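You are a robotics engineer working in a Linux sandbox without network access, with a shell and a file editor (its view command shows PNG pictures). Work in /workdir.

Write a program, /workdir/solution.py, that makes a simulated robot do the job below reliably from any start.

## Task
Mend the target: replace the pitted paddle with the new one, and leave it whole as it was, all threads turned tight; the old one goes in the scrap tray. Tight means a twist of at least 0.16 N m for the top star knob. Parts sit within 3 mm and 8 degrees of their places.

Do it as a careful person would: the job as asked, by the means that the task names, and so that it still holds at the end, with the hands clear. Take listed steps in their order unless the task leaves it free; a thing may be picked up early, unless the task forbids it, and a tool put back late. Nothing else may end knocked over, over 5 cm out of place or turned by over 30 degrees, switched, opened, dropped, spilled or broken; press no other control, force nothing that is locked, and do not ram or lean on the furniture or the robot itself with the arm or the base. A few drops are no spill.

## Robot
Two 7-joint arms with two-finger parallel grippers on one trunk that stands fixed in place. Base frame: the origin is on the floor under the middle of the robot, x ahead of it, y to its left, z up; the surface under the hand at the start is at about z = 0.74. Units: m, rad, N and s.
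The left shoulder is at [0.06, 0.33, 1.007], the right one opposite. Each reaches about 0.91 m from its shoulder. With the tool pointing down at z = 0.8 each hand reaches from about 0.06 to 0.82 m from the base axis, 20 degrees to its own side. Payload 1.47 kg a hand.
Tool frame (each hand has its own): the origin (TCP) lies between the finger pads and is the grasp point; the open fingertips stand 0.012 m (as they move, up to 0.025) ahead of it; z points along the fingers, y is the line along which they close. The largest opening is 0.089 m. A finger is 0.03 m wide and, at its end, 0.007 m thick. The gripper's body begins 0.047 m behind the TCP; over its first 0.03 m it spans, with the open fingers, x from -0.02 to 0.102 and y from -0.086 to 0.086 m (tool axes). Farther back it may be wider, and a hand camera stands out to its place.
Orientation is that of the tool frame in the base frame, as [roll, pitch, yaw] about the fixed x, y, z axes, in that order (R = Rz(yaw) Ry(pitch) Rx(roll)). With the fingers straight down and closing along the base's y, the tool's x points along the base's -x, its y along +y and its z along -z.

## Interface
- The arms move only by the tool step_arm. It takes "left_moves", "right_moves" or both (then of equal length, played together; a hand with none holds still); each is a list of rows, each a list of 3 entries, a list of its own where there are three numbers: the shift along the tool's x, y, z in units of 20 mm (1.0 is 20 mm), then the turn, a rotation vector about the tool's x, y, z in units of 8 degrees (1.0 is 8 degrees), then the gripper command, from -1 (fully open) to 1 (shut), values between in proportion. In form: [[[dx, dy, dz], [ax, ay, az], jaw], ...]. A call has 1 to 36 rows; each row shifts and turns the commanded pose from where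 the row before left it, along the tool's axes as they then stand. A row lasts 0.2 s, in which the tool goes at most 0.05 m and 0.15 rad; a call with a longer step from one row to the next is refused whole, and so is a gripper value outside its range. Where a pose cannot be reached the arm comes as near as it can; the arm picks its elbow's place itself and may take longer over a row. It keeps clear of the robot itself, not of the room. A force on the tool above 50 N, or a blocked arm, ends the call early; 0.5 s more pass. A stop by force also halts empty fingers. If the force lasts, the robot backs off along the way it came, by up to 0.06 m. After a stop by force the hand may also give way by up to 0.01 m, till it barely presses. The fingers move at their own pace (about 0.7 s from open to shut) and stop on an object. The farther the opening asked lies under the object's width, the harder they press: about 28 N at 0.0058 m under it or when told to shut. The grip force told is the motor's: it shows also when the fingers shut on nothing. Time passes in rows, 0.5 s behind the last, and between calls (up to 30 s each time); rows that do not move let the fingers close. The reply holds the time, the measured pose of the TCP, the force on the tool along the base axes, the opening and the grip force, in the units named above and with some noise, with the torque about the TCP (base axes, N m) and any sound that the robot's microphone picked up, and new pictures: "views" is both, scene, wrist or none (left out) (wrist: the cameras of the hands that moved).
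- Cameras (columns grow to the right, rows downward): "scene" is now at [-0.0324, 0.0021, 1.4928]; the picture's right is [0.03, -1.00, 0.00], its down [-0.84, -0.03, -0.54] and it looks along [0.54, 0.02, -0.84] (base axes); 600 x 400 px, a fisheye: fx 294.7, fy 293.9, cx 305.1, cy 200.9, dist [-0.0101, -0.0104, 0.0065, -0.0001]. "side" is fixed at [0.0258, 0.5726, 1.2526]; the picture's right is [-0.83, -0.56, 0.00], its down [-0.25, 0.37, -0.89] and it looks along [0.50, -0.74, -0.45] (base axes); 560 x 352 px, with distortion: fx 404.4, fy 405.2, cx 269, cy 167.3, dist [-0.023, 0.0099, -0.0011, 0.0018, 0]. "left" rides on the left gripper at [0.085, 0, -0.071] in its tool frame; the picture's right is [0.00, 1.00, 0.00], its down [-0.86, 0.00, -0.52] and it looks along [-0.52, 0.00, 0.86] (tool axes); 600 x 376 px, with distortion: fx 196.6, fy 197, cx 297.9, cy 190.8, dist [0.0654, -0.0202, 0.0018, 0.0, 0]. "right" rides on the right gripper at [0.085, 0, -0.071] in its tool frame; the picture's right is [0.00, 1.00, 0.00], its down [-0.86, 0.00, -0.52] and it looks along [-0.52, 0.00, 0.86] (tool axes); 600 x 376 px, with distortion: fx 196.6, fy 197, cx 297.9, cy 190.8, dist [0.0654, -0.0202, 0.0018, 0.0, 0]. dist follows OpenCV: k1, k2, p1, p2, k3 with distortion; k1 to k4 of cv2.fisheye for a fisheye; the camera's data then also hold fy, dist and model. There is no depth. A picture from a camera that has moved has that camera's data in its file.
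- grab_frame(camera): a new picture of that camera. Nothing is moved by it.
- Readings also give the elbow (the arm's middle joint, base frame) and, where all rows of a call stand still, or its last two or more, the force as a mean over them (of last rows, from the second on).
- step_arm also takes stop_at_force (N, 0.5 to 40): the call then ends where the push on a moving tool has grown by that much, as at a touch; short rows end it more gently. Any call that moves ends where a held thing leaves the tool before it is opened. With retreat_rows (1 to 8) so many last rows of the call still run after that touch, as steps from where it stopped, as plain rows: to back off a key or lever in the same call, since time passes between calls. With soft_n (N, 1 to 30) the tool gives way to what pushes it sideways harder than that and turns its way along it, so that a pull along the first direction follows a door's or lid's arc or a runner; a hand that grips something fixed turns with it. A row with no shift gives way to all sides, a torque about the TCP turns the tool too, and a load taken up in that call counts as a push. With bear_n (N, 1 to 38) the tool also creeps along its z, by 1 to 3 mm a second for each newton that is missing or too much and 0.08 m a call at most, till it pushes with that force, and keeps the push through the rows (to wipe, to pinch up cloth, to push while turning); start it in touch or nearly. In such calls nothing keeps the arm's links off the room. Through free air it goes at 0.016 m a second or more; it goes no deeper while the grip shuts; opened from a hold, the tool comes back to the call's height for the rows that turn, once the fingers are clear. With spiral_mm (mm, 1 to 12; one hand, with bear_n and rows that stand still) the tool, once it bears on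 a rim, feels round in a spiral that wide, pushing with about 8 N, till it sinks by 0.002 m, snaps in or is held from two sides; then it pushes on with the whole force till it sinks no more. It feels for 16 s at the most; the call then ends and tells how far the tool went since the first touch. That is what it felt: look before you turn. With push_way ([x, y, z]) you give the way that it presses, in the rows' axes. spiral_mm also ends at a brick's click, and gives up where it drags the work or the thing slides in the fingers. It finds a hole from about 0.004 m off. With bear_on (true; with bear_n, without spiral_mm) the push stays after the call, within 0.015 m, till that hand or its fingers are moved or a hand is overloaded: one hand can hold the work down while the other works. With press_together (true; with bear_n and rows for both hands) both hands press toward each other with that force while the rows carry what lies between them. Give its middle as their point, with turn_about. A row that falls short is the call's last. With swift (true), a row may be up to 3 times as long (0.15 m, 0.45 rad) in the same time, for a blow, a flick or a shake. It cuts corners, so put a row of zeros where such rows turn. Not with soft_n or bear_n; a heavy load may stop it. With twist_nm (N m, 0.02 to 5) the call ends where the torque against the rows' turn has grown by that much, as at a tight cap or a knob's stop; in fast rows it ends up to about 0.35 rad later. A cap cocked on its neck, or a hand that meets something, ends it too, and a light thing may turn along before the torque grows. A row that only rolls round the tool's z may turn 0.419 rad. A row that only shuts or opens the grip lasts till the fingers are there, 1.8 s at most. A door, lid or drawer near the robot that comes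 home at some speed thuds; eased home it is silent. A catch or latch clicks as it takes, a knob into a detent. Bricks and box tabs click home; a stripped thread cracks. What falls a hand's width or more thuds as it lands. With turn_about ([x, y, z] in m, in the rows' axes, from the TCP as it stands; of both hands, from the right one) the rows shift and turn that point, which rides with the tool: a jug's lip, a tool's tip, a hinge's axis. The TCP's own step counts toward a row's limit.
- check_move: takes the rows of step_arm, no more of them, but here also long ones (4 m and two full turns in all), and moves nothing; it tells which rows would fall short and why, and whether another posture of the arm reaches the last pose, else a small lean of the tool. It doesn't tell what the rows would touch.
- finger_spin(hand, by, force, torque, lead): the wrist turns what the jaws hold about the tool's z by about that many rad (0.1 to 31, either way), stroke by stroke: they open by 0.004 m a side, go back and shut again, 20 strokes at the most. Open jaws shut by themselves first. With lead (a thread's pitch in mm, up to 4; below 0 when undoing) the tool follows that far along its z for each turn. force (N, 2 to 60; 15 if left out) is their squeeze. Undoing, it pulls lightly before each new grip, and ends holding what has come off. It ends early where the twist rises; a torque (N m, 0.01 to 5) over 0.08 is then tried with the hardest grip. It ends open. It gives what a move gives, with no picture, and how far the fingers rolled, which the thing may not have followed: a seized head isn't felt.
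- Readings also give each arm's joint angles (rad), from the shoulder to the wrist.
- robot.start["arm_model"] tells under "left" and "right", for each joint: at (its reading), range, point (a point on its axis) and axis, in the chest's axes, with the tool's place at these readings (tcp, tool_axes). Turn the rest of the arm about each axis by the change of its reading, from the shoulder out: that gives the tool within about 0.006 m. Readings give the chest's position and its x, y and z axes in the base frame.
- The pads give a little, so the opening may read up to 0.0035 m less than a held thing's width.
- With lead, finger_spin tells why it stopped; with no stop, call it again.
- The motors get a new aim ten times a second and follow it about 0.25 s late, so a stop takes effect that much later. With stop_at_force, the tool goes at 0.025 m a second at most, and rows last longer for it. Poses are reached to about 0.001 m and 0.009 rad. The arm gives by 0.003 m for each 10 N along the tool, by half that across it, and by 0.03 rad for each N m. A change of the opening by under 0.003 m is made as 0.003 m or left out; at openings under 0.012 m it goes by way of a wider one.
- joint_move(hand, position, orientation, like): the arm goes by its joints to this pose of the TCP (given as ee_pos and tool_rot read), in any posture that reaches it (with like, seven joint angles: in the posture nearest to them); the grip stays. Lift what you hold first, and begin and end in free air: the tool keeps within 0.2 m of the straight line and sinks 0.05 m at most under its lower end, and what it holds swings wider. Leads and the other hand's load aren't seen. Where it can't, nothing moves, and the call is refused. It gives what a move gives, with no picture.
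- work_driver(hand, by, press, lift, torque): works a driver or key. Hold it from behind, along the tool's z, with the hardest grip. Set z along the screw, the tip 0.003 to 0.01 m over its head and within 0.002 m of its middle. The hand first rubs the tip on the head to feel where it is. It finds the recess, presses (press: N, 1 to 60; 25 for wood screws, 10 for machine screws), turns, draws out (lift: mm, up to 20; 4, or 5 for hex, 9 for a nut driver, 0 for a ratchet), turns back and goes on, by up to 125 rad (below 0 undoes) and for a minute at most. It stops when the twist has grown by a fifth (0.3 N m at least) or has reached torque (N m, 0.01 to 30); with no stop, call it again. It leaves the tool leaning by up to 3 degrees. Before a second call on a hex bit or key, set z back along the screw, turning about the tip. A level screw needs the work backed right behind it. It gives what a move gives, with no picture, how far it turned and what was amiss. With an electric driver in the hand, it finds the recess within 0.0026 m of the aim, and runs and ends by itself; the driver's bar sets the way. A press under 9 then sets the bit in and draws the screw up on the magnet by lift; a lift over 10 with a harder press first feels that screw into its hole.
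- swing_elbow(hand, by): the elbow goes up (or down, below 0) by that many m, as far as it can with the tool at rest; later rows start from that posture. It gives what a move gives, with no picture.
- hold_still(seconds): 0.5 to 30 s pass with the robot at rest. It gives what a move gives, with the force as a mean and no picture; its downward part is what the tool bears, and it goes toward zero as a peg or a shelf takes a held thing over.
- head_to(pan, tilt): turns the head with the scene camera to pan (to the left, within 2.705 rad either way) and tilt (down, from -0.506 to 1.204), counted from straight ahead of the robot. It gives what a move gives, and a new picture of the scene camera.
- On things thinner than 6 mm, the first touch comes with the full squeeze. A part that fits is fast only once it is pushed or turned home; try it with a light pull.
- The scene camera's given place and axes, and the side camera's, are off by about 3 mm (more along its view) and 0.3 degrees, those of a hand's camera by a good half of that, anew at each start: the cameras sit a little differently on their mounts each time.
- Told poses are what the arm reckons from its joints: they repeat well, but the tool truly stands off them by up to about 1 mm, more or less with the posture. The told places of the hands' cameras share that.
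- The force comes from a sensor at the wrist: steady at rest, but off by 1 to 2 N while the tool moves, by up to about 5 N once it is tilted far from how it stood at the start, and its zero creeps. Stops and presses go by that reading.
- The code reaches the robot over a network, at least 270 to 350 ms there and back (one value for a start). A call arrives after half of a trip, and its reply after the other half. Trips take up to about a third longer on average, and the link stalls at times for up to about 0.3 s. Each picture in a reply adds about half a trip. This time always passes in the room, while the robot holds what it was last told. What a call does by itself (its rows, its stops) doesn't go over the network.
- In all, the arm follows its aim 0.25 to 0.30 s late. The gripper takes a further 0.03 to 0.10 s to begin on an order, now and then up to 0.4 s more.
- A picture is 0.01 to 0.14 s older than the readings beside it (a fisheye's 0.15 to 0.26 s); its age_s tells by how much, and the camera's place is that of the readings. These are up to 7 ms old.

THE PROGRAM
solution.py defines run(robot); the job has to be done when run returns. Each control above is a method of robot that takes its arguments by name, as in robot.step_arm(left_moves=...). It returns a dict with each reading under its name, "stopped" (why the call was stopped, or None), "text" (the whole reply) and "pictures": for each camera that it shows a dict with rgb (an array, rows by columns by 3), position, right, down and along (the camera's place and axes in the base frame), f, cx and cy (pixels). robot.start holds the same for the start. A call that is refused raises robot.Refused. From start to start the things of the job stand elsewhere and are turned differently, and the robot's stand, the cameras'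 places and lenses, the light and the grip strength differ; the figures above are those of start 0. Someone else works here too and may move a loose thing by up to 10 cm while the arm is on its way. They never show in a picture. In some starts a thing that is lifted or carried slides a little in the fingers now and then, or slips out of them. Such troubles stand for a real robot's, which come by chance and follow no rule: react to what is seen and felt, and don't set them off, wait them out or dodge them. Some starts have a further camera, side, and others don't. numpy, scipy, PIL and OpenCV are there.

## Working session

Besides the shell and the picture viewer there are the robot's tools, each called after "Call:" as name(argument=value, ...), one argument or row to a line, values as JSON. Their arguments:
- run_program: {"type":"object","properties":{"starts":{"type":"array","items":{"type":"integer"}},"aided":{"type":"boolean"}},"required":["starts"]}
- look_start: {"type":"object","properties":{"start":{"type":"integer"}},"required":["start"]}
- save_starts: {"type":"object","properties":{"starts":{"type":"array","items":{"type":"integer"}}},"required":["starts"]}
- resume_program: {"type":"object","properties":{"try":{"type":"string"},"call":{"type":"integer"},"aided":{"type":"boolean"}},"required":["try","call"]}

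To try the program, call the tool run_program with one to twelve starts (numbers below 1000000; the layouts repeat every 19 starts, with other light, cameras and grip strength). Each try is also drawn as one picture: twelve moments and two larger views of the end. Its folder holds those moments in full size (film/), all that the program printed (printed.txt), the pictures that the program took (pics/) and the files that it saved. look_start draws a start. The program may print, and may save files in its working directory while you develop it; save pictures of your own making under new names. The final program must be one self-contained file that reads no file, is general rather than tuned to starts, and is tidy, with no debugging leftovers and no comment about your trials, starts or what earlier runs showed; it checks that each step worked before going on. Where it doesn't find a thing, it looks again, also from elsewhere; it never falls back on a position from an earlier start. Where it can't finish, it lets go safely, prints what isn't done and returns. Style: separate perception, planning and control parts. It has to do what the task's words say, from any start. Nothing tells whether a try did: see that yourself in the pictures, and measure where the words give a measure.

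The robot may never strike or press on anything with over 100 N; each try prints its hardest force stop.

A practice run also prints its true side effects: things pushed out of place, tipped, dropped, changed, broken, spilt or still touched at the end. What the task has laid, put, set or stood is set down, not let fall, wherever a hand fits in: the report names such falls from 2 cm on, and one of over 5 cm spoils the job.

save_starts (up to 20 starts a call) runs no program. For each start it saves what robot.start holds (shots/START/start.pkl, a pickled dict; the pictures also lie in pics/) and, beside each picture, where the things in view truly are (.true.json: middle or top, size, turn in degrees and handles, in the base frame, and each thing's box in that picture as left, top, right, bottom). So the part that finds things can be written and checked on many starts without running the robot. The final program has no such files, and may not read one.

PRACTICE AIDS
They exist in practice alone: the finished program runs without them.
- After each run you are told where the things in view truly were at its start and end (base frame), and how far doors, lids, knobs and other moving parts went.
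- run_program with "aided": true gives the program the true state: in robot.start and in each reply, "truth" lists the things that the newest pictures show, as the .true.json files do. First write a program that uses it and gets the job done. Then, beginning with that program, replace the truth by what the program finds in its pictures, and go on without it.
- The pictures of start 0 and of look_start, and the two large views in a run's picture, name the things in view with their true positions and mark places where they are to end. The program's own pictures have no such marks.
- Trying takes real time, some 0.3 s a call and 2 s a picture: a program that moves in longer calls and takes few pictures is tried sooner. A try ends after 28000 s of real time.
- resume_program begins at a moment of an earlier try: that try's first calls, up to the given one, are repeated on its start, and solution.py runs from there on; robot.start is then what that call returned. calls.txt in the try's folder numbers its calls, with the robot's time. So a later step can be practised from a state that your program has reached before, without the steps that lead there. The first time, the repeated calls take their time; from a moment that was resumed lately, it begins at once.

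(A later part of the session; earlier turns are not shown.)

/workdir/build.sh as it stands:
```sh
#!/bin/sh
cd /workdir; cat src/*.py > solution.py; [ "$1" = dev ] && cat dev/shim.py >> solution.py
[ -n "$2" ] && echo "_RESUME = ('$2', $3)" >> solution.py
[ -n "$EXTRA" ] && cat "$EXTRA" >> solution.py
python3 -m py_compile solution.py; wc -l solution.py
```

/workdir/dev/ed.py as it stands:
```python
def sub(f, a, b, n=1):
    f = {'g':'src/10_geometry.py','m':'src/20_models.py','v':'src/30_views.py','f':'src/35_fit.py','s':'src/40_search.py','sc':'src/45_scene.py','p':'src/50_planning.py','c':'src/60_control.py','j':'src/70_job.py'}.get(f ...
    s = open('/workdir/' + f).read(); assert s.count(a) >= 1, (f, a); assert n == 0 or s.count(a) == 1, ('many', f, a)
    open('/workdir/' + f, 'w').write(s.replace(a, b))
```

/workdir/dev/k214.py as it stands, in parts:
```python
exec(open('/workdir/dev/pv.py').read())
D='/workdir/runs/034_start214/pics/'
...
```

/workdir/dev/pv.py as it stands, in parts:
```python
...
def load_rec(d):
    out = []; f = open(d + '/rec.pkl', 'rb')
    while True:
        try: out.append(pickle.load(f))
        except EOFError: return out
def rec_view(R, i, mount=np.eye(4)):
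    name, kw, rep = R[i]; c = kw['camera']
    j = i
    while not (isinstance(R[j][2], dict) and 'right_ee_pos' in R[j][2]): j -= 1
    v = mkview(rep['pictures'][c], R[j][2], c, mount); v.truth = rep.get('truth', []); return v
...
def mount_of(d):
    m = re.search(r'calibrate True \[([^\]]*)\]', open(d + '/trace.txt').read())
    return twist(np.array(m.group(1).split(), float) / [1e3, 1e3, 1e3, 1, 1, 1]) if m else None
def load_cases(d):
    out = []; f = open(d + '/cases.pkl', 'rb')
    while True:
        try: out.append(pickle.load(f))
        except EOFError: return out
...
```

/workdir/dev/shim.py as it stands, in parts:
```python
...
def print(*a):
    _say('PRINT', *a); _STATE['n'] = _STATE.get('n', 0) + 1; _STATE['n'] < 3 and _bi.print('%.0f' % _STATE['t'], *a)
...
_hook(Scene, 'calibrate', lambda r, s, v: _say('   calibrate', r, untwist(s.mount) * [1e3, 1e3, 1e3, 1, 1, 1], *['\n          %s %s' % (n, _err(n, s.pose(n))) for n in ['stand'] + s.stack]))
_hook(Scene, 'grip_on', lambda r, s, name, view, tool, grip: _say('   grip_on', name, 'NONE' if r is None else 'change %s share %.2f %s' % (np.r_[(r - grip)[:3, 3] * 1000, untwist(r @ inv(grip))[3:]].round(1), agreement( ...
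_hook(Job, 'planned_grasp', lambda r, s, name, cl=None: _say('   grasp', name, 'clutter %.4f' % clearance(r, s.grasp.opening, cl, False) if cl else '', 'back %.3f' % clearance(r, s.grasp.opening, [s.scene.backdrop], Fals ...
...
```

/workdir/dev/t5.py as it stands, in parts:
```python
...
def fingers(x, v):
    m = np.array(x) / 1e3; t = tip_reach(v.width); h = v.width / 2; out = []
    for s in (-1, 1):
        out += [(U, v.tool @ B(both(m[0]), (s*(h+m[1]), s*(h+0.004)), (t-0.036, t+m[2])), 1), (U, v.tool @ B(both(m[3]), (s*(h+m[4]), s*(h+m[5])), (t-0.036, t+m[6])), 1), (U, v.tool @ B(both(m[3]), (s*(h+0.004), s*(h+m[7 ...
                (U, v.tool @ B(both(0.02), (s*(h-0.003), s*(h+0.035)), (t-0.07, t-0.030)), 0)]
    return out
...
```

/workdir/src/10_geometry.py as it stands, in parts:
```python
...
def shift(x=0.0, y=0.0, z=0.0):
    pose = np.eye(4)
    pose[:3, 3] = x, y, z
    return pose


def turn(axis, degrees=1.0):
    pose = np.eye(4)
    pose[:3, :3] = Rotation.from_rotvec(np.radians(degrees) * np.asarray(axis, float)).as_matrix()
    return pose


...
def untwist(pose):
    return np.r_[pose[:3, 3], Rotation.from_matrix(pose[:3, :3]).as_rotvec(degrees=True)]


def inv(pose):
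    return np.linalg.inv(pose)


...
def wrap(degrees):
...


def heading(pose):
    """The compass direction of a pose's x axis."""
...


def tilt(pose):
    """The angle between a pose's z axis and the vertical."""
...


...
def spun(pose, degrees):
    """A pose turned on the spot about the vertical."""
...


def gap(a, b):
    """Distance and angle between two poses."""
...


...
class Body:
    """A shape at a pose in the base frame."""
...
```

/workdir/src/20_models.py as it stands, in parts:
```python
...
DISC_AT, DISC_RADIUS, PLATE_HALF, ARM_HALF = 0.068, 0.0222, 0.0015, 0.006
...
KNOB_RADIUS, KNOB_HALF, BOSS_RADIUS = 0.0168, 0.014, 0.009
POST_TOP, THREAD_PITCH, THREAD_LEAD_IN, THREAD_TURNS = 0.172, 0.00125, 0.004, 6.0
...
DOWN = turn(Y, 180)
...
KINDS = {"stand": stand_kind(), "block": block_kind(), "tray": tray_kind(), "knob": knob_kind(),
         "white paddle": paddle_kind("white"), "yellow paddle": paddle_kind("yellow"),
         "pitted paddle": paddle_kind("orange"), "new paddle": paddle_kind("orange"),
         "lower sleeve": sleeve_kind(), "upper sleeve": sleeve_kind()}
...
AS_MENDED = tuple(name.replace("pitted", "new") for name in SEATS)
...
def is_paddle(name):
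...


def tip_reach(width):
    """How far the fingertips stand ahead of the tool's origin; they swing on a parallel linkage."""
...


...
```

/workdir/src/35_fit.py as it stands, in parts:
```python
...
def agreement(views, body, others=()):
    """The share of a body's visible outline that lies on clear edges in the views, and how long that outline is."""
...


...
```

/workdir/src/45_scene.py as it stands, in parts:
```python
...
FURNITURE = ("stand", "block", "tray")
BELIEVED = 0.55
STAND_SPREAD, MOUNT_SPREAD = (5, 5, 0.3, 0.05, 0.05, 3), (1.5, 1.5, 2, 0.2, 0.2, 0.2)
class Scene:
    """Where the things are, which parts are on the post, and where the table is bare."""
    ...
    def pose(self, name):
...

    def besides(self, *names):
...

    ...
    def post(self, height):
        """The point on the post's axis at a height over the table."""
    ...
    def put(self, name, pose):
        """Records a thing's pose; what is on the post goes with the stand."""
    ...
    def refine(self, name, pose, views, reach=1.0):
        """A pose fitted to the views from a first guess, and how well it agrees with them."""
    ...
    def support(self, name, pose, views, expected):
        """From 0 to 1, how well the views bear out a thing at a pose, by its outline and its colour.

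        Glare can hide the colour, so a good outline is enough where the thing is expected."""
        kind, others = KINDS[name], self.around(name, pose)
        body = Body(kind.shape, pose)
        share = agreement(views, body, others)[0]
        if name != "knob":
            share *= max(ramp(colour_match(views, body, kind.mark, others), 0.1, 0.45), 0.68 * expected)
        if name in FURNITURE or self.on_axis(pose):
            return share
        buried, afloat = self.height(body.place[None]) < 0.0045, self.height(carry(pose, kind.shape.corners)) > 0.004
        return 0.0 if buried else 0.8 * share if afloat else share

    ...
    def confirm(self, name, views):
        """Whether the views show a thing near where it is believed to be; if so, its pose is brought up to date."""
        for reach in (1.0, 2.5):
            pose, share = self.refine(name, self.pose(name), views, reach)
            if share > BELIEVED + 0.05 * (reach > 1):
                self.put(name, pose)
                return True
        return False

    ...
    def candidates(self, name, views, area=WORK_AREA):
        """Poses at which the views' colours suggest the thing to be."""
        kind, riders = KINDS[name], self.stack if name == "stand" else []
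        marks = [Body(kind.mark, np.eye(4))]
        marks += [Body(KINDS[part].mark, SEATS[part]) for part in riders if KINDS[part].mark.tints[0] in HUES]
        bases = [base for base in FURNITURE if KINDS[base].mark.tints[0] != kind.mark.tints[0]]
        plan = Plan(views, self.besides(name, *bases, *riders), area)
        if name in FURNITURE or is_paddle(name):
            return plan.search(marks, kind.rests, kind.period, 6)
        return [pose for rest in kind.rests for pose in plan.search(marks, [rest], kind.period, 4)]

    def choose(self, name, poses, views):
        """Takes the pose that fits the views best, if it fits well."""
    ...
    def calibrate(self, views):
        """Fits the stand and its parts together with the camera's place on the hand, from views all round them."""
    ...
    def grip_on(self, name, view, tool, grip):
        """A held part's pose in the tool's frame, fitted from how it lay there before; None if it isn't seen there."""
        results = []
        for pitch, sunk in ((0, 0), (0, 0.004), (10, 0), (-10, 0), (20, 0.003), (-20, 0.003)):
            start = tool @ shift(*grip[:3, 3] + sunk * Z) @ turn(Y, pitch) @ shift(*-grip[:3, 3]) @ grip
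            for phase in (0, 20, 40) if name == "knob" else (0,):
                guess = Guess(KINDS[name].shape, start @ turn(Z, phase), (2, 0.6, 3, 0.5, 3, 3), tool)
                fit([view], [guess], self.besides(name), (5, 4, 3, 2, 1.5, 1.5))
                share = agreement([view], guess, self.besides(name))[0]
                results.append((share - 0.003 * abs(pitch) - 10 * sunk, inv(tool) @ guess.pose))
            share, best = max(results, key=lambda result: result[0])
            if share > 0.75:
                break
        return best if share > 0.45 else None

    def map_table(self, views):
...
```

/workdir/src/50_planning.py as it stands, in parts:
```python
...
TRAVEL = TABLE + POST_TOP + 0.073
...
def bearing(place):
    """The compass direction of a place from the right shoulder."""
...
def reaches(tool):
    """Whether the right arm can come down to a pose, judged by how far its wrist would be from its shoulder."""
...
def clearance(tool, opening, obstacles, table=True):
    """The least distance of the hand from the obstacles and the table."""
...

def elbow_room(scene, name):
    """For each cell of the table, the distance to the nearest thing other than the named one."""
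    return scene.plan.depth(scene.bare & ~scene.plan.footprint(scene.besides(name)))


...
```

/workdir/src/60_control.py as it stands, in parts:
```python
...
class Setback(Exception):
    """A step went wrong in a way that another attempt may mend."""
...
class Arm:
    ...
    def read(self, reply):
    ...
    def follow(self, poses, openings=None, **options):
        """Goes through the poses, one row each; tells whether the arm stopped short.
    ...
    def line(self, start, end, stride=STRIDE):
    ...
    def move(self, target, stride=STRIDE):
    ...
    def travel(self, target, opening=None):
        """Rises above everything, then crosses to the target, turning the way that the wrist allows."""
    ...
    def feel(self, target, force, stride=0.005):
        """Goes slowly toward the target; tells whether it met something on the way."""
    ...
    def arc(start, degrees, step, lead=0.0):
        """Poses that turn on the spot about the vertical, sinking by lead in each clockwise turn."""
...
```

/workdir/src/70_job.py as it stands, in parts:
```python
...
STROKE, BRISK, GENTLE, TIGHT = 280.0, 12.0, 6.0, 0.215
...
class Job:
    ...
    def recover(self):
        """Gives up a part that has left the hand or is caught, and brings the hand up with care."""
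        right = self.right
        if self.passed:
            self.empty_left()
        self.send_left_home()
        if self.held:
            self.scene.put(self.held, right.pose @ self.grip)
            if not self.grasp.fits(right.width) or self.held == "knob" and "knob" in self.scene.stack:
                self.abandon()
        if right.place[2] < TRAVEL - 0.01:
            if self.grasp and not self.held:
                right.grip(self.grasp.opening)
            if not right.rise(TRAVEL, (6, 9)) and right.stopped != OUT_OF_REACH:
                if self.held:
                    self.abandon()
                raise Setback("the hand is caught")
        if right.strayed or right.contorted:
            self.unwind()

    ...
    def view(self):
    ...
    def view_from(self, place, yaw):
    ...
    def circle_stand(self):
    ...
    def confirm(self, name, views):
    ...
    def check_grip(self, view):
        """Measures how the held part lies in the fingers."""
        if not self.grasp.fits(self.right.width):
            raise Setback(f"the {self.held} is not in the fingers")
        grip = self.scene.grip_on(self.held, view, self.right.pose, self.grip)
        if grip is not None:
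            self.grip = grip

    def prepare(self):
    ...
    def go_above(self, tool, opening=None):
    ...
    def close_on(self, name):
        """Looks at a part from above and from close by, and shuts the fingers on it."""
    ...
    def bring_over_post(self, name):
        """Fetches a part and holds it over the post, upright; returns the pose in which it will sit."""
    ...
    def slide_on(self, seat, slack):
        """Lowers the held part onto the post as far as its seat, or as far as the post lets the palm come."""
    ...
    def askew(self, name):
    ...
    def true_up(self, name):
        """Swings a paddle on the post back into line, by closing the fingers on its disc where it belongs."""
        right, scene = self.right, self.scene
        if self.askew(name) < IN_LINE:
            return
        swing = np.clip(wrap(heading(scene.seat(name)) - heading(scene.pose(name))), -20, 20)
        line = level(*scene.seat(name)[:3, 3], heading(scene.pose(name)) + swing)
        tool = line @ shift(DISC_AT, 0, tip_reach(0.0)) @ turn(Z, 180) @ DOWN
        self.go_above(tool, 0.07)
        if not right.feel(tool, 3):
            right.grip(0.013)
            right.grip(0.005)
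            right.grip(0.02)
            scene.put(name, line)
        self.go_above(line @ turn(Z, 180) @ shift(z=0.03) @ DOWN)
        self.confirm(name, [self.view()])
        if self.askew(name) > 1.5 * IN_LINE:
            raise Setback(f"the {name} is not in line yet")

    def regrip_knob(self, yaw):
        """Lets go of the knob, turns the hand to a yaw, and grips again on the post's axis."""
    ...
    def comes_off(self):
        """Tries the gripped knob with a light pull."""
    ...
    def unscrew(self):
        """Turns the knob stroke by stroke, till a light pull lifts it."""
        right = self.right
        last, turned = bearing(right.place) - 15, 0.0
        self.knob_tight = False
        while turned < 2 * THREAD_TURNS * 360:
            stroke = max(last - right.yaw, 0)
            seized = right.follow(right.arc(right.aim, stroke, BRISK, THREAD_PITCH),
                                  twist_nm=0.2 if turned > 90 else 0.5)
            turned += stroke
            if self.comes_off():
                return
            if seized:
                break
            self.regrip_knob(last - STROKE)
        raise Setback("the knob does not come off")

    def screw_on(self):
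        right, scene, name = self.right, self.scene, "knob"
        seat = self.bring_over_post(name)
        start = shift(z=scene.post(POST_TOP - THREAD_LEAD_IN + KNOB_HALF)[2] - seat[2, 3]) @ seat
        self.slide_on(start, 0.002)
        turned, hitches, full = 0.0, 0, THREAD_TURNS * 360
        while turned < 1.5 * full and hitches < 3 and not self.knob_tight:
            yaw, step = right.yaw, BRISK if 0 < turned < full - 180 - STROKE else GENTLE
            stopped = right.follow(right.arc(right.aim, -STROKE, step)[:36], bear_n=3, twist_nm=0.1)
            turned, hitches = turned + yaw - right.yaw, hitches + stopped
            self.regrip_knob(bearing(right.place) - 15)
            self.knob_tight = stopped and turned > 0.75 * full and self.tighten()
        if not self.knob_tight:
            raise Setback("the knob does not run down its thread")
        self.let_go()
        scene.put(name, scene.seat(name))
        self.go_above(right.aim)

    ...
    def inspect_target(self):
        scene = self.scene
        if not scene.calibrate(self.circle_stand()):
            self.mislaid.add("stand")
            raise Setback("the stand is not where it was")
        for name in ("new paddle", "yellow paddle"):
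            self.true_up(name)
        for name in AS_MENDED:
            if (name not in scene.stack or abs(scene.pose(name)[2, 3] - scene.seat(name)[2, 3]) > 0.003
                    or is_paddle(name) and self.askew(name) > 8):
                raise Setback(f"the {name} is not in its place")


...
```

```bash
cd /workdir && ls dev && sed -n 40,80p dev/pv.py && cat src/40_search.py | sed -n 1,75p && grep -h "white paddle at" runs/03[125]_start*/trace.txt | sed 's/.*yaw //' | awk '{split($1,a,"/"); d=a[1]-a[2]; printf "%.1f ", d}' | fold -w 200; nproc
```

```text
a1.py
a2.py
a3.py
a4.py
a5.py
b2.py
bare.py
base.py
cal.pkl
cal2.pkl
cal3.pkl
e1.py
e10.py
e2.py
e3.py
e4.py
e5.py
e6.py
e7.py
e8.py
e9.py
ed.py
extra_corner.py
extra_drop.py
extra_faults.py
g1.py
g2.py
joints.py
k1.py
k10.py
k2.py
k214.py
k3.py
k4.py
k5.py
k6.py
k7.py
k8.py
k9.py
mont.py
moved.py
prep.py
pv.py
sheet.py
shim.py
slides.py
span.py
srch.py
srch2.py
srch3.py
stand0.py
stand1.py
sum.py
t1.py
t10.py
t2.py
t2b.py
t3.py
t4.py
t5.py
t6.py
t7.py
t8.py
t9.py
tr.sh
traychk.py
x0.pkl
    out = {}
    for t in T:
        if 'centre' not in t or 'yaw' not in t: continue
        n, c, yaw = t['name'], np.array(t['centre']), t['yaw']
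        if n == 'target stand': out['stand'] = Body(STAND, level(c[0], c[1], TABLE, yaw))
        elif n == 'wooden peg block': out['block'] = Body(BLOCK, level(c[0], c[1], TABLE, yaw))
        elif n == 'scrap tray': out['tray'] = Body(TRAY, level(c[0], c[1], TABLE, yaw))
        elif n == 'top star knob': out['knob'] = Body(KNOB, level(*c, yaw))
        elif n == 'brass sleeve': out['lower' if abs(c[2] - 0.813) < 0.003 else 'sleeve'] = Body(SLEEVE, level(*c, yaw))
        elif n.endswith('paddle'):
            k = n.split()[0]; flat = t['tilt'] > 45
            if c[2] > 0.78: pitch = t['tilt']
            else: pitch = (-7 if t['tilt'] > 5.5 else 4) if not flat else (5.7 if c[2] < 0.75 else -7)
            out[k] = Body({'white': WHITE_PADDLE, 'yellow': YELLOW_PADDLE}.get(k, ORANGE_PADDLE), level(*c, yaw) @ turn(Y, pitch) @ shift(-0.0405) @ turn(X, 90 if flat else 0))
    return out
def err(a, b, period=360):
    return np.r_[(a[:3, 3] - b[:3, 3]) * 1000, (heading(a) - heading(b) + period / 2) % period - period / 2].round(1)
def load_rec(d):
    out = []; f = open(d + '/rec.pkl', 'rb')
    while True:
        try: out.append(pickle.load(f))
        except EOFError: return out
def rec_view(R, i, mount=np.eye(4)):
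    name, kw, rep = R[i]; c = kw['camera']
    j = i
    while not (isinstance(R[j][2], dict) and 'right_ee_pos' in R[j][2]): j -= 1
    v = mkview(rep['pictures'][c], R[j][2], c, mount); v.truth = rep.get('truth', []); return v
def ortho(view, c, half, z, res=0.0003):
    xs = np.arange(c[0] + half, c[0] - half, -res); ys = np.arange(c[1] + half, c[1] - half, -res)
    G = np.dstack([*np.meshgrid(xs, ys, indexing='ij'), np.full((len(xs), len(ys)), z)])
    im = np.clip(sample(view.rgb, view.project(G)), 0, 255).astype(np.uint8)
    return np.ascontiguousarray(im), lambda p: (int((c[1] + half - p[1]) / res), int((c[0] + half - p[0]) / res))
import re
def mount_of(d):
    m = re.search(r'calibrate True \[([^\]]*)\]', open(d + '/trace.txt').read())
    return twist(np.array(m.group(1).split(), float) / [1e3, 1e3, 1e3, 1, 1, 1]) if m else None
def load_cases(d):
    out = []; f = open(d + '/cases.pkl', 'rb')
    while True:
        try: out.append(pickle.load(f))
        except EOFError: return out


# ============================================================================
# Perception: the search for things on the table
# ============================================================================

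WORK_AREA = (0.12, 0.86), (-0.72, 0.40)


class Plan:
    """A grid over a part of the table, onto which the views are projected."""

    def __init__(self, views, known, area=WORK_AREA, cell=0.003):
        self.views, self.cell = views, cell
        self.clear = [view.clear_of(known) for view in views]
        self.corner = np.array([area[0][0], area[1][0]])
        self.grid = np.dstack(np.meshgrid(*(np.arange(*span, cell) for span in area), indexing="ij"))

    def at(self, height):
        return np.dstack([self.grid, np.full(self.grid.shape[:2], height)])

    def layers(self, tint, heights):
        """For each height, how well all the views that see a cell agree that it is of that tint."""
        images = [np.dstack([view.likeness(tint), clear]) for view, clear in zip(self.views, self.clear)]
        result = {}
        for height in heights:
            points = self.at(height)
            total, count = 0.0, 0.0
            for view, image in zip(self.views, images):
                likeness, clear = np.moveaxis(sample(image, view.project(points)), 2, 0)
                total, count = total + clear * np.log(0.08 + 0.92 * likeness), count + clear
            needed = min(len(self.views), 2) - 0.5
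            result[height] = np.where(count > needed, np.exp(total / np.maximum(count, 0.5)), 0.08).astype(np.float32)
        return result

    def depth(self, region):
        """For each cell, how far it lies within a region; outside it this is negative."""
        if not region.any():
            return np.full(region.shape, -1.0)
        return (ndimage.distance_transform_edt(region) - ndimage.distance_transform_edt(~region)) * self.cell

    def footprint(self, bodies):
        """The cells that lie under the bodies."""
        covered = np.zeros(self.grid.shape[:2], np.uint8)
        for body in bodies:
            cells = np.column_stack(self.cells(carry(body.pose, body.shape.corners))[::-1])
            cv2.fillConvexPoly(covered, cv2.convexHull(cells.astype(np.int32)), 1)
        return covered > 0

    def cells(self, points):
        cells = np.round((np.asarray(points)[..., :2] - self.corner) / self.cell).astype(int)
        return tuple(np.moveaxis(np.clip(cells, 0, np.array(self.grid.shape[:2]) - 1), -1, 0))

    def search(self, marks, rests, period, count):
        """The likeliest poses, best first, of a thing that lies in one of its rests; marks are its coloured parts."""
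        probes = [[probe for mark in marks for probe in self.probes(mark, rest)] for rest in rests]
        border = int(max(np.abs(point[:2]).max() for each in probes for _, point, _ in each) * 1.5 / self.cell) + 1
        layers = {}
        for tint in {tint for tint, _, _ in probes[0]}:
            heights = {point[2] for each in probes for other, point, _ in each if other == tint}
            layers[tint] = {h: np.pad(layer, border, "edge") for h, layer in self.layers(tint, heights).items()}
        rows, columns = self.grid.shape[:2]
        found = []
        for rest, each in zip(rests, probes):
            for yaw in np.arange(0, period, 10):
                score, spin = np.zeros((rows, columns), np.float32), turn(Z, yaw)[:2, :2]
                for tint, point, weight in each:
                    i, j = np.round(spin @ point[:2] / self.cell).astype(int) + border
                    score += weight * layers[tint][point[2]][i:i + rows, j:j + columns]
                for _ in range(2):
                    i, j = np.unravel_index(score.argmax(), score.shape)
                    found.append((score[i, j] / len(marks), level(*self.grid[i, j], 0, yaw) @ rest))
                    score[max(i - border, 0):i + border, max(j - border, 0):j + border] = 0
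        poses = []
        for score, pose in sorted(found, key=lambda entry: -entry[0]):
-0.2 0.3 -0.1 -0.1 -0.3 -0.7 -0.2 0.6 0.3 0.2 -0.4 -0.3 -0.2 -0.4 -0.4 -0.5 0.2 0.3 -0.3 -0.2 0.0 0.4 -0.6 -0.5 0.1 0.2 0.2 0.0 -0.6 -0.6 0.0 -0.2 0.2 0.4 0.0 0.5 -0.3 -0.3 -0.3 0.5 -0.3 -0.5 -0.4 -0.
4 0.6 0.2 0.6 0.7 0.1 0.2 0.4 0.3 0.0 0.2 0.0 0.1 2
```

```bash
cd /workdir && cat > solution.py <<'E'
import numpy as np
from scipy.spatial.transform import Rotation
def run(robot):
    S = {'r': robot.start}
    def show(tag):
        r = S['r']; t = [(t['centre'][2], t['yaw']) for t in robot.grab_frame(camera='right').get('truth', []) if 'knob' in t['name']]
        print(tag, r['right_ee_pos'][2], round(np.degrees(r['right_tool_rot'][2])), 'F', r['right_contact_force'], 'Tz', r['right_ft_torque'][2], bool(r.get('stopped')), t)
    def go(tag, n, dz, deg, jaw=1.0, **kw):
        R = Rotation.from_euler('xyz', S['r']['right_tool_rot']).as_matrix()
        S['r'] = robot.step_arm(right_moves=[[(R.T @ np.array([0, 0, dz]) / 0.02).tolist(), (R.T @ np.array([0, 0, deg]) / 8).tolist(), jaw]] * n, **kw); show(tag)
        return S['r']['stopped']
    go('open', 6, 0, 0, -0.05); go('wind', 15, 0, 12, -0.05); go('shut', 1, 0, 0)
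    for n in (2, 5, 10, 25):
        go('cw %d' % (6 * n), n, -0.00002, -6, twist_nm=0.15)
        go('ccw', n + 3, 0.00002, 6, twist_nm=0.15)
        z = S['r']['right_ee_pos'][2]
        if not go('pull', 5, 0.0015, 0, stop_at_force=3): break
        go('back', 1, z - S['r']['right_ee_pos'][2] - 0.0005, 0)
E
```

```text
(no output)
```

Call:
resume_program(
  try="034_start214",
  call=238,
  aided=true,
)

```text
start 214: the program ran to its end; ended at 573 s after 12 calls; force stops 0; side effects: tree knob is still touched; picture: runs/039_start214/film.png
truly, at the start (base frame, m): target stand middle [0.621, -0.069, 0.826], turned -98.0 degrees; white paddle middle [0.615, -0.109, 0.789], turned -98.0 degrees; brass sleeve middle [0.621, -0.069, 0.813], turned -98.0 degrees; new paddle middle [0.453, -0.145, 0.759], turned 136.0 degrees; brass sleeve middle [0.621, -0.069, 0.861], turned -98.0 degrees; yellow paddle middle [0.615, -0.109, 0.884], turned -98.0 degrees; top star knob middle [0.621, -0.069, 0.914], turned -98.0 degrees; pitted paddle middle [0.626, -0.029, 0.836], turned 82.0 degrees; scrap tray top [0.485, 0.14, 0.744], turned -90.0 degrees; wooden peg block middle [0.49, -0.27, 0.765], turned -90.0 degrees
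truly, at the end (base frame, m): target stand middle [0.621, -0.069, 0.826], turned -98.0 degrees; white paddle middle [0.615, -0.109, 0.789], turned -98.0 degrees; brass sleeve middle [0.62, -0.069, 0.813], turned -98.0 degrees; new paddle middle [0.625, -0.029, 0.836], turned 83.0 degrees; brass sleeve middle [0.621, -0.069, 0.861], turned 30.0 degrees; yellow paddle middle [0.616, -0.109, 0.884], turned -97.0 degrees; top star knob middle [0.622, -0.069, 0.929], turned -137.0 degrees; pitted paddle middle [0.486, 0.143, 0.763], turned 48.0 degrees; scrap tray top [0.485, 0.14, 0.744], turned -90.0 degrees; target leaflet middle [0.832, -0.134, 0.873], turned -87.0 degrees; wooden peg block middle [0.49, -0.27, 0.765], turned -90.0 degrees; scrap tray middle [0.485, 0.14, 0.755], turned -90.0 degrees; mop box middle [0.495, -0.43, 0.748], turned -86.0 degrees
open 0.9447 -90 F [0.5, -0.3, -0.3] Tz 0.0 False [(0.922, -155.0)]
wind 0.944 90 F [0.5, 0.0, 0.0] Tz 0.0 False [(0.922, -155.0)]
shut 0.944 90 F [-2.5, -0.9, 0.9] Tz 0.0 False [(0.922, -155.0)]
cw 12 0.944 78 F [-2.5, -0.7, 0.5] Tz 0.03 False [(0.922, -167.0)]
ccw 0.944 108 F [-2.0, -0.5, 0.6] Tz 0.0 False [(0.922, -137.0)]
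pull 0.9513 108 F [0.4, -0.2, -0.3] Tz 0.0 False [(0.929, -137.0)]
```

```bash
cd /workdir && cat dev/ed.py && cat > /tmp/e.py <<'E'
exec(open('/workdir/dev/ed.py').read())
# --- in-hand fit
sub('sc', '''        """A held part's pose in the tool's frame, fitted from how it lay there before; None if it isn't seen there."""
''', '''        """A held part's pose in the tool's frame, fitted from how it lay there before, and how far to believe it."""
''')
sub('sc', '''                share = agreement([view], guess, self.besides(name))[0]
                results.append((share - 0.003 * abs(pitch) - 10 * sunk, inv(tool) @ guess.pose))
            share, best = max(results, key=lambda result: result[0])
            if share > 0.75:
                break
        return best if share > 0.45 else None
''', '''                found = inv(tool) @ guess.pose
                slid, leaned = gap(grip, found)[0], abs(untwist(found @ inv(grip))[4])
                results.append((found, agreement([view], guess, self.besides(name))[0] - 10 * slid - 0.008 * leaned))
            best = max(results, key=lambda result: result[1])
            if best[1] > CERTAIN:
                break
        return best
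''')
sub('sc', 'BELIEVED = 0.55', 'BELIEVED, CERTAIN = 0.55, 0.78')
sub('j', '''        """Measures how the held part lies in the fingers."""
        if not self.grasp.fits(self.right.width):
            raise Setback(f"the {self.held} is not in the fingers")
        grip = self.scene.grip_on(self.held, view, self.right.pose, self.grip)
        if grip is not None:
            self.grip = grip
''', '''        """Measures how the held part lies in the fingers; if in doubt, once more against another background."""
        right, scene, before = self.right, self.scene, self.right.aim
        if not self.grasp.fits(right.width):
            raise Setback(f"the {self.held} is not in the fingers")
        fits = [scene.grip_on(self.held, view, right.pose, self.grip)]
        if fits[0][1] < CERTAIN:
            right.travel(spun(before, -40))
            fits.append(scene.grip_on(self.held, self.view(), right.pose, self.grip))
            right.travel(before)
        grip, belief = max(fits, key=lambda result: result[1])
        if belief > 0.4:
            self.grip = grip
        scene.put(self.held, right.pose @ self.grip)
''')
# --- knob
sub('j', '''            if not self.grasp.fits(right.width) or self.held == "knob" and "knob" in self.scene.stack:
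''', '''            threaded = self.held == "knob" and "knob" in self.scene.stack
            if not self.grasp.fits(right.width) or threaded and not self.comes_off():
''')
sub('j', '''        """Turns the knob stroke by stroke, till a light pull lifts it."""
        right = self.right
        last, turned = bearing(right.place) - 15, 0.0
        self.knob_tight = False
''', '''        """Turns the knob stroke by stroke, till a light pull lifts it.

        A loose knob can catch on the very start of its thread, so it is first turned in a little."""
        right = self.right
        last, turned = bearing(right.place) - 15, 0.0
        if not self.knob_tight:
            self.regrip_knob(last - STROKE + 20)
            right.follow(right.arc(right.aim, -20, GENTLE), twist_nm=0.1)
        self.knob_tight = False
''')
sub('j', '''    def screw_on(self):
        right, scene, name = self.right, self.scene, "knob"
        seat = self.bring_over_post(name)
        start = shift(z=scene.post(POST_TOP - THREAD_LEAD_IN + KNOB_HALF)[2] - seat[2, 3]) @ seat
        self.slide_on(start, 0.002)
        turned, hitches, full = 0.0, 0, THREAD_TURNS * 360
''', '''    def start_knob(self):
        """Gets the knob into the fingers and onto its thread; returns how many degrees in it is at the most."""
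        scene, name = self.scene, "knob"
        start = scene.post(POST_TOP - THREAD_LEAD_IN + KNOB_HALF)[2]
        if self.held == name or name not in scene.stack:
            seat = self.bring_over_post(name)
            self.slide_on(shift(z=start - seat[2, 3]) @ seat, 0.002)
            return 0.0
        self.close_on(name)
        self.regrip_knob(bearing(self.right.place) - 15)
        return max(start + 0.001 - scene.pose(name)[2, 3], 0) / THREAD_PITCH * 360

    def screw_on(self):
        right, scene, name = self.right, self.scene, "knob"
        turned, hitches, full = self.start_knob(), 0, THREAD_TURNS * 360
''')
sub('j', '''        if not self.knob_tight:
            raise Setback("the knob does not run down its thread")
''', '''        if not self.knob_tight:
            self.unscrew()
            raise Setback("the knob does not run down its thread")
''')
# --- white paddle
sub('sc', '''        if name != "knob":
            share *=''', '''        if name not in ("knob", "white paddle"):
            share *=''')
sub('sc', '''        """Poses at which the views' colours suggest the thing to be."""
''', '''        """Poses at which the views' colours suggest the thing to be; the white paddle can only have swung."""
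        if name == "white paddle":
            return [spun(self.seat(name), yaw) for yaw in range(0, 360, 10)]
''')
sub('p', '''def elbow_room(scene, name):''', '''def pinch_pose(scene, name, pose):
    """The tool's pose with the fingertips at a paddle's disc, leaning outward if another paddle is above it."""
    tips = [pose @ shift(DISC_AT) @ turn(Y, lean) @ turn(Z, 180) @ DOWN for lean in (0, 35, 45)]
    tools = [tip @ shift(z=-tip_reach(0.0)) for tip in tips]
    return max(tools, key=lambda tool: min(clearance(tool, 0.005, scene.besides(name)), 0.003))


def elbow_room(scene, name):''')
sub('j', '''        tool = line @ shift(DISC_AT, 0, tip_reach(0.0)) @ turn(Z, 180) @ DOWN
        self.go_above(tool, 0.07)
        if not right.feel(tool, 3):
            right.grip(0.013)
            right.grip(0.005)
            right.grip(0.02)
            scene.put(name, line)
        self.go_above(line @ turn(Z, 180) @ shift(z=0.03) @ DOWN)
        self.confirm(name, [self.view()])
''', '''        tool = pinch_pose(scene, name, line)
        drawn_back = tool @ shift(z=-0.05)
        self.go_above(drawn_back, 0.07)
        if right.feel(drawn_back, 3) or right.feel(tool, 3):
            raise Setback(f"the hand met something on its way to the {name}")
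        for opening in (0.013, 0.005, 0.02):
            right.grip(opening)
        scene.put(name, line)
        right.move(drawn_back, 0.02)
        place = (*line[:2, 3], TRAVEL)
        self.confirm(name, [self.view_from(place, heading(line) + yaw) for yaw in (150, 210)])
''')
sub('j', '''        if not scene.calibrate(self.circle_stand()):
            self.mislaid.add("stand")
            raise Setback("the stand is not where it was")
        for name in ("new paddle", "yellow paddle"):
            self.true_up(name)
        for name in AS_MENDED:
            if (name not in scene.stack or abs(scene.pose(name)[2, 3] - scene.seat(name)[2, 3]) > 0.003
                    or is_paddle(name) and self.askew(name) > 8):
                raise Setback(f"the {name} is not in its place")
''', '''        views = self.circle_stand()
        if not scene.calibrate(views):
            self.mislaid.add("stand")
            raise Setback("the stand is not where it was")
        paddles = [name for name in AS_MENDED if is_paddle(name)]
        for name in paddles:
            self.confirm(name, views)
        for name in AS_MENDED:
            if name not in scene.stack or abs(scene.pose(name)[2, 3] - scene.seat(name)[2, 3]) > 0.003:
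                raise Setback(f"the {name} is not in its place")
        for name in reversed(paddles):
            self.true_up(name)
''')
E
python3 /tmp/e.py && sed -i "s/_hook(Scene, 'grip_on', lambda r, s, name, view, tool, grip: _say('   grip_on', name, 'NONE' if r is None else/_hook(Scene, 'grip_on', lambda R, s, name, view, tool, grip: (r := R[0]) is None or _say('   grip_on', name, 'belief %.2f' % R[1], /" dev/shim.py && ./build.sh dev && grep -n "grip_on'" dev/shim.py | head -2; cat dev/extra_faults.py
```

```text
def sub(f, a, b, n=1):
    f = {'g':'src/10_geometry.py','m':'src/20_models.py','v':'src/30_views.py','f':'src/35_fit.py','s':'src/40_search.py','sc':'src/45_scene.py','p':'src/50_planning.py','c':'src/60_control.py','j':'src/70_job.py'}.get(f, f)
    s = open('/workdir/' + f).read(); assert s.count(a) >= 1, (f, a); assert n == 0 or s.count(a) == 1, ('many', f, a)
    open('/workdir/' + f, 'w').write(s.replace(a, b))
2067 solution.py
54:_hook(Scene, 'grip_on', lambda R, s, name, view, tool, grip: (r := R[0]) is None or _say('   grip_on', name, 'belief %.2f' % R[1],  'change %s share %.2f %s' % (np.r_[(r - grip)[:3, 3] * 1000, untwist(r @ inv(grip))[3:]].round(1), agreement([view], Body(KINDS[name].shape, tool @ r), s.besides(name))[0], _err(name, tool @ r))))
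66:_case(Scene, 'refine'); _case(Scene, 'grip_on')
def _shove(job, tool, opening, move):
    r = job.right; job.go_above(tool, opening); r.move(tool, 0.03); r.grip(0.0); r.move(shift(z=0.004) @ r.aim)
    r.move(move @ r.aim, 0.01); r.feel(shift(z=-0.005) @ r.aim, 3); r.grip(opening); r.rise(TRAVEL, (6,)); _say('SHOVED')
def _shove_tray(job):
    t = job.scene.things['tray'].place
    _shove(job, pointing_down((t[0], t[1] - 0.089, TABLE + 0.04), 0), 0.03, shift(-0.04, 0.0))
def _shove_stand(job):
    p = job.scene.post(POST_TOP)
    _shove(job, pointing_down(p, -20), 0.03, shift(*p) @ level(-0.03, 0.0, 0, -14) @ shift(*-p))
_steps = Job.steps
def _st(self):
    s = _steps(self)
    return s[:4] + [('shove tray', lambda: _shove_tray(self)), s[4], ('shove stand', lambda: _shove_stand(self))] + s[5:]
Job.steps = _st
_bop = Job.bring_over_post
def _bop2(self, name):
    seat = _bop(self, name)
    if is_paddle(name):
        seat = seat @ turn(Z, 14 if name == 'new paddle' else -25); self.go_above(seat @ inv(self.grip))
    return seat
Job.bring_over_post = _bop2
_tfl = Job.take_from_left
def _tfl2(self):
    if not _STATE.get('tfl'):
        _STATE['tfl'] = 1; self.grasp = min(grasps_for(self.passed, MEETING, True), key=lambda grasp: grasp.cost); raise Setback('test')
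    _tfl(self)
Job.take_from_left = _tfl2
```

```bash
cd /workdir && cat > /tmp/e.py <<'E'
exec(open('/workdir/dev/ed.py').read())
sub('j', '''        if right.feel(drawn_back, 3) or right.feel(tool, 3):
            raise Setback(f"the hand met something on its way to the {name}")
        for opening in (0.013, 0.005, 0.02):
            right.grip(opening)
        scene.put(name, line)
        right.move(drawn_back, 0.02)
''', '''        if not (right.feel(drawn_back, 3) or right.feel(tool, 3)):
            for opening in (0.013, 0.005, 0.02):
                right.grip(opening)
            scene.put(name, line)
        right.move(right.aim @ shift(z=-0.05), 0.02)
''')
E
python3 /tmp/e.py; cat > dev/white.py <<'E'
exec(open('/workdir/dev/pv.py').read())
for d in sorted(glob.glob('/workdir/runs/03[125]_start*'))[int(sys.argv[1])::2]:
    R=load_rec(d); G=[i for i,r in enumerate(R) if r[0]=='grab_frame']
    mount=mount_of(d); C=load_cases(d)
    things,stack,mount=C[-1][2]
    sc=Scene(); sc.things={n:Body(KINDS[n].shape,p) for n,p in things.items()}; sc.stack=list(stack); sc.mount=mount
    views=[rec_view(R,i,mount) for i in G[-3:]]
    if not sc.calibrate(views): print(d,'nocal'); continue
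    T=[t for v in views for t in v.truth if t['name']=='white paddle']
    out=[]
    base=sc.pose('white paddle')
    for off in (0,8,20):
        sc.put('white paddle',spun(base,off)); ok=sc.confirm('white paddle',views)
        out.append('%d:%s %.1f %.2f'%(off,'ok' if ok else 'NO',wrap(heading(sc.pose('white paddle'))-T[0]['yaw']),sc.support('white paddle',sc.pose('white paddle'),views,True)))
    sc.put('white paddle',base)
    worst=max(sc.refine('white paddle',spun(base,a),views,2.5)[1] for a in (-60,-40,40,90))
    others=[sc.refine(n,sc.pose(n),views)[1] for n in ('new paddle','yellow paddle')]
    pin=[(round(180-tilt(t)), round(clearance(t,0.005,sc.besides(n)),3), round(clearance(t,0.07,sc.besides(n)),3), reaches(t)) for n in ('white paddle','new paddle','yellow paddle') for t in [pinch_pose(sc,n,sc.seat(n))]]
    print(d[-12:],*out,'wrong %.2f'%worst,np.round(others,2),pin,flush=True)
E
(python3 dev/white.py 0 > /tmp/w0 2>&1 & python3 dev/white.py 1 > /tmp/w1 2>&1; wait); cat /tmp/w0 /tmp/w1 | sed 's/np.float64//g; s/[()]//g'
```

```text
/031_start61 0:ok 0.2 0.75 8:NO 8.3 0.37 20:NO 20.3 0.27 wrong 0.23 [0.95 0.96] [35, 0.005, 0.005, True, 0, 0.012, 0.012, True, 0, 0.031, 0.031, True]
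/031_start78 0:ok -0.4 0.82 8:NO 7.3 0.46 20:NO 19.3 0.38 wrong 0.21 [0.96 0.96] [35, 0.003, 0.003, True, 0, 0.012, 0.012, True, 0, 0.032, 0.031, True]
/031_start81 0:ok 0.2 0.89 8:NO 8.2 0.47 20:NO 20.2 0.36 wrong 0.24 [0.97 0.97] [35, 0.005, 0.005, True, 0, 0.011, 0.011, True, 0, 0.03, 0.03, True]
/031_start84 0:ok -0.4 0.88 8:NO 7.6 0.49 20:NO 19.6 0.32 wrong 0.21 [0.96 0.98] [35, 0.004, 0.004, True, 0, 0.012, 0.012, True, 0, 0.031, 0.031, True]
/031_start87 0:ok 0.2 0.85 8:NO 8.3 0.45 20:NO 20.3 0.34 wrong 0.26 [0.96 0.97] [35, 0.004, 0.004, True, 0, 0.011, 0.011, True, 0, 0.031, 0.031, True]
/031_start90 0:ok 0.1 0.82 8:NO 8.4 0.42 20:NO 20.4 0.29 wrong 0.35 [0.95 0.91] [35, 0.005, 0.005, True, 0, 0.012, 0.012, True, 0, 0.032, 0.032, True]
032_start110 0:ok 0.1 0.91 8:ok 8.3 0.55 20:NO 20.2 0.34 wrong 0.31 [0.97 0.94] [35, 0.004, 0.004, True, 0, 0.012, 0.012, True, 0, 0.03, 0.03, True]
032_start112 0:ok -0.7 0.89 8:NO 7.4 0.50 20:NO 19.4 0.42 wrong 0.41 [0.98 0.99] [35, 0.005, 0.005, True, 0, 0.011, 0.011, True, 0, 0.031, 0.031, True]
032_start114 0:ok 0.3 0.86 8:NO 8.4 0.52 20:NO 20.4 0.39 wrong 0.34 [0.97 0.95] [35, 0.004, 0.004, True, 0, 0.011, 0.011, True, 0, 0.03, 0.03, True]
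032_start116 0:ok -0.5 0.87 8:NO 7.7 0.42 20:NO 19.7 0.35 wrong 0.25 [0.96 0.98] [35, 0.004, 0.004, True, 0, 0.012, 0.012, True, 0, 0.03, 0.03, True]
032_start118 0:ok -0.2 0.76 8:NO 7.5 0.46 20:NO 19.5 0.28 wrong 0.27 [0.96 0.97] [35, 0.004, 0.004, True, 0, 0.012, 0.012, True, 0, 0.031, 0.031, True]
032_start123 0:ok -0.1 0.80 8:NO 8.2 0.46 20:NO 20.2 0.34 wrong 0.34 [0.97 0.98] [35, 0.005, 0.005, True, 0, 0.012, 0.012, True, 0, 0.031, 0.031, True]
035_start210 0:ok 0.1 0.86 8:ok 1.6 0.79 20:NO 20.2 0.37 wrong 0.38 [0.96 0.97] [35, 0.004, 0.004, True, 0, 0.012, 0.012, True, 0, 0.031, 0.031, True]
035_start216 0:ok 0.2 0.85 8:NO 8.2 0.52 20:NO 20.2 0.41 wrong 0.38 [0.98 0.96] [35, 0.005, 0.005, True, 0, 0.012, 0.012, True, 0, 0.031, 0.031, True]
/031_start77 0:ok -0.3 0.82 8:NO 7.9 0.46 20:NO 19.9 0.31 wrong 0.25 [0.96 0.98] [35, 0.004, 0.004, True, 0, 0.012, 0.012, True, 0, 0.031, 0.031, True]
/031_start80 0:ok 0.5 0.81 8:NO 8.6 0.47 20:NO 20.6 0.30 wrong 0.26 [0.96 0.96] [35, 0.004, 0.004, True, 0, 0.012, 0.012, True, 0, 0.032, 0.031, True]
/031_start83 0:ok 0.1 0.78 8:NO 7.7 0.40 20:NO 19.7 0.30 wrong 0.32 [0.95 0.9 ] [35, 0.005, 0.005, True, 0, 0.012, 0.012, True, 0, 0.032, 0.031, True]
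/031_start86 0:ok -0.4 0.85 8:NO 7.5 0.46 20:NO 19.5 0.32 wrong 0.25 [0.97 0.95] [35, 0.004, 0.004, True, 0, 0.011, 0.011, True, 0, 0.03, 0.031, True]
/031_start89 0:ok 0.1 0.85 8:NO 7.8 0.45 20:NO 19.8 0.28 wrong 0.34 [0.96 0.96] [35, 0.004, 0.004, True, 0, 0.012, 0.012, True, 0, 0.032, 0.031, True]
/031_start93 0:ok -0.8 0.82 8:NO 7.5 0.43 20:NO 19.5 0.38 wrong 0.27 [0.95 0.96] [35, 0.005, 0.005, True, 0, 0.011, 0.011, True, 0, 0.032, 0.032, True]
032_start111 0:ok 0.1 0.84 8:NO 8.0 0.43 20:NO 20.0 0.30 wrong 0.26 [0.96 0.97] [35, 0.005, 0.005, True, 0, 0.012, 0.012, True, 0, 0.031, 0.031, True]
032_start113 0:ok 0.1 0.79 8:NO 7.8 0.45 20:NO 19.8 0.34 wrong 0.28 [0.97 0.98] [35, 0.005, 0.005, True, 0, 0.012, 0.012, True, 0, 0.031, 0.031, True]
032_start115 0:ok 0.3 0.82 8:NO 8.5 0.43 20:NO 20.5 0.27 wrong 0.32 [0.95 0.98] [35, 0.005, 0.005, True, 0, 0.012, 0.012, True, 0, 0.031, 0.031, True]
032_start117 0:ok 0.2 0.83 8:NO 8.5 0.47 20:NO 20.5 0.33 wrong 0.30 [0.96 0.98] [35, 0.005, 0.005, True, 0, 0.012, 0.012, True, 0, 0.031, 0.031, True]
032_start120 0:ok -0.5 0.86 8:NO 7.6 0.51 20:NO 19.6 0.31 wrong 0.30 [0.97 0.97] [35, 0.004, 0.004, True, 0, 0.011, 0.011, True, 0, 0.03, 0.031, True]
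032_start126 0:ok 0.3 0.84 8:NO 8.7 0.39 20:NO 20.7 0.25 wrong 0.24 [0.96 0.97] [35, 0.005, 0.005, True, 0, 0.012, 0.012, True, 0, 0.031, 0.031, True]
035_start214 0:ok 0.3 0.88 8:NO 8.3 0.48 20:NO 20.3 0.37 wrong 0.24 [0.97 0.97] [35, 0.005, 0.005, True, 0, 0.011, 0.011, True, 0, 0.03, 0.03, True]
035_start223 0:ok 0.1 0.93 8:NO 8.1 0.53 20:NO 20.1 0.32 wrong 0.39 [0.98 0.91] [35, 0.004, 0.004, True, 0, 0.011, 0.011, True, 0, 0.032, 0.032, True]
```

```bash
cd /workdir && cat > /tmp/e.py <<'E'
exec(open('/workdir/dev/ed.py').read())
sub('sc', '''            return [spun(self.seat(name), yaw) for yaw in range(0, 360, 10)]
''', '''            swung = [spun(self.pose(name), yaw) for yaw in range(0, 360, 3)]
            return sorted(swung, key=lambda pose: -self.support(name, pose, views, False))[:3]
''')
sub('sc', '''        """Whether the views show a thing near where it is believed to be; if so, its pose is brought up to date."""
''', '''        """Whether the views show a thing near where it is believed to be; if so, its pose is brought up to date.

        The white paddle's outline is too faint to draw a fit from afar, so all its headings are tried."""
        if name == "white paddle":
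            return self.choose(name, self.candidates(name, views), views)
''')
sub('p', 'for lean in (0, 35, 45)]', 'for lean in (0, 35, 40)]')
sub('p', 'scene.besides(name)), 0.003))', 'scene.besides(name)), 0.007))')
E
python3 /tmp/e.py; sed -i 's/for off in (0,8,20)/for off in (0,4.5,22.5)/; s/^    out=\[\]/    out=[]; t0=time.time()/; s/,pin,flush/,pin[0],pin[1][0],round(time.time()-t0),flush/' dev/white.py
(python3 dev/white.py 0 > /tmp/w0 2>&1 & python3 dev/white.py 1 > /tmp/w1 2>&1; wait); cat /tmp/w0 /tmp/w1 | sed 's/np.float64//g; s/[()]//g'
```

```text
/031_start61 0:ok 0.2 0.76 4:ok 0.1 0.76 22:ok 0.1 0.76 wrong 0.23 [0.95 0.96] 40, 0.008, 0.008, True 0 9
/031_start78 0:ok -0.4 0.82 4:ok -0.4 0.83 22:ok -0.4 0.83 wrong 0.21 [0.96 0.96] 35, 0.003, 0.003, True 0 9
/031_start81 0:ok 0.2 0.90 4:ok 0.2 0.90 22:ok 0.2 0.90 wrong 0.24 [0.97 0.97] 35, 0.005, 0.005, True 0 10
/031_start84 0:ok -0.4 0.88 4:ok -0.4 0.89 22:ok -0.4 0.89 wrong 0.21 [0.96 0.98] 40, 0.012, 0.012, True 0 9
/031_start87 0:ok 0.2 0.86 4:ok 0.2 0.86 22:ok 0.2 0.86 wrong 0.26 [0.96 0.97] 35, 0.004, 0.004, True 0 8
/031_start90 0:ok 0.1 0.82 4:ok 0.1 0.81 22:ok 0.1 0.81 wrong 0.35 [0.95 0.91] 35, 0.005, 0.005, True 0 9
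032_start110 0:ok 0.1 0.91 4:ok 0.1 0.91 22:ok 0.1 0.91 wrong 0.31 [0.97 0.94] 40, 0.011, 0.011, True 0 10
032_start112 0:ok -0.7 0.91 4:ok -0.7 0.91 22:ok -0.7 0.91 wrong 0.41 [0.98 0.99] 40, 0.012, 0.012, True 0 10
032_start114 0:ok 0.3 0.87 4:ok 0.3 0.87 22:ok 0.3 0.87 wrong 0.34 [0.97 0.95] 35, 0.004, 0.004, True 0 9
032_start116 0:ok -0.5 0.87 4:ok -0.5 0.87 22:ok -0.5 0.87 wrong 0.25 [0.96 0.98] 35, 0.004, 0.004, True 0 9
032_start118 0:ok -0.3 0.78 4:ok -0.2 0.77 22:ok -0.2 0.77 wrong 0.27 [0.96 0.97] 40, 0.008, 0.008, True 0 7
032_start123 0:ok -0.1 0.81 4:ok -0.2 0.82 22:ok -0.2 0.82 wrong 0.34 [0.97 0.98] 40, 0.009, 0.009, True 0 8
035_start210 0:ok -0.5 0.87 4:ok 0.1 0.86 22:ok 0.1 0.86 wrong 0.38 [0.96 0.97] 40, 0.011, 0.011, True 0 8
035_start216 0:ok 0.2 0.85 4:ok 0.1 0.85 22:ok 0.1 0.85 wrong 0.38 [0.98 0.96] 40, 0.006, 0.006, True 0 8
/031_start77 0:ok -0.3 0.82 4:ok -0.4 0.82 22:ok -0.4 0.82 wrong 0.25 [0.96 0.98] 40, 0.011, 0.011, True 0 9
/031_start80 0:ok 0.5 0.81 4:ok 0.5 0.81 22:ok 0.5 0.81 wrong 0.26 [0.96 0.96] 40, 0.007, 0.007, True 0 9
/031_start83 0:ok 0.1 0.78 4:ok 0.2 0.78 22:ok 0.2 0.78 wrong 0.32 [0.95 0.9 ] 40, 0.006, 0.006, True 0 11
/031_start86 0:ok -0.5 0.85 4:ok -0.4 0.85 22:ok -0.4 0.85 wrong 0.25 [0.97 0.95] 40, 0.011, 0.011, True 0 8
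/031_start89 0:ok 0.1 0.84 4:ok 0.1 0.84 22:ok 0.1 0.84 wrong 0.34 [0.96 0.96] 40, 0.011, 0.011, True 0 8
/031_start93 0:ok -0.8 0.82 4:ok -1.0 0.82 22:ok -1.0 0.82 wrong 0.27 [0.95 0.96] 40, 0.012, 0.012, True 0 9
032_start111 0:ok 0.1 0.84 4:ok 0.0 0.84 22:ok 0.0 0.84 wrong 0.26 [0.96 0.97] 40, 0.011, 0.011, True 0 8
032_start113 0:ok 0.1 0.80 4:ok 0.1 0.80 22:ok 0.1 0.80 wrong 0.28 [0.97 0.98] 40, 0.012, 0.012, True 0 10
032_start115 0:ok 0.3 0.82 4:ok 0.2 0.83 22:ok 0.2 0.83 wrong 0.32 [0.95 0.98] 40, 0.011, 0.011, True 0 10
032_start117 0:ok 0.2 0.83 4:ok 0.1 0.84 22:ok 0.1 0.84 wrong 0.30 [0.96 0.98] 40, 0.012, 0.012, True 0 8
032_start120 0:ok -0.5 0.87 4:ok -0.5 0.87 22:ok -0.5 0.87 wrong 0.30 [0.97 0.97] 40, 0.011, 0.011, True 0 7
032_start126 0:ok 0.3 0.84 4:ok 0.4 0.84 22:ok 0.4 0.84 wrong 0.24 [0.96 0.97] 40, 0.012, 0.012, True 0 8
035_start214 0:ok 0.3 0.88 4:ok 0.3 0.88 22:ok 0.3 0.88 wrong 0.24 [0.97 0.97] 35, 0.005, 0.005, True 0 8
035_start223 0:ok 0.1 0.93 4:ok 0.1 0.93 22:ok 0.1 0.93 wrong 0.39 [0.98 0.91] 40, 0.004, 0.004, True 0 8
```

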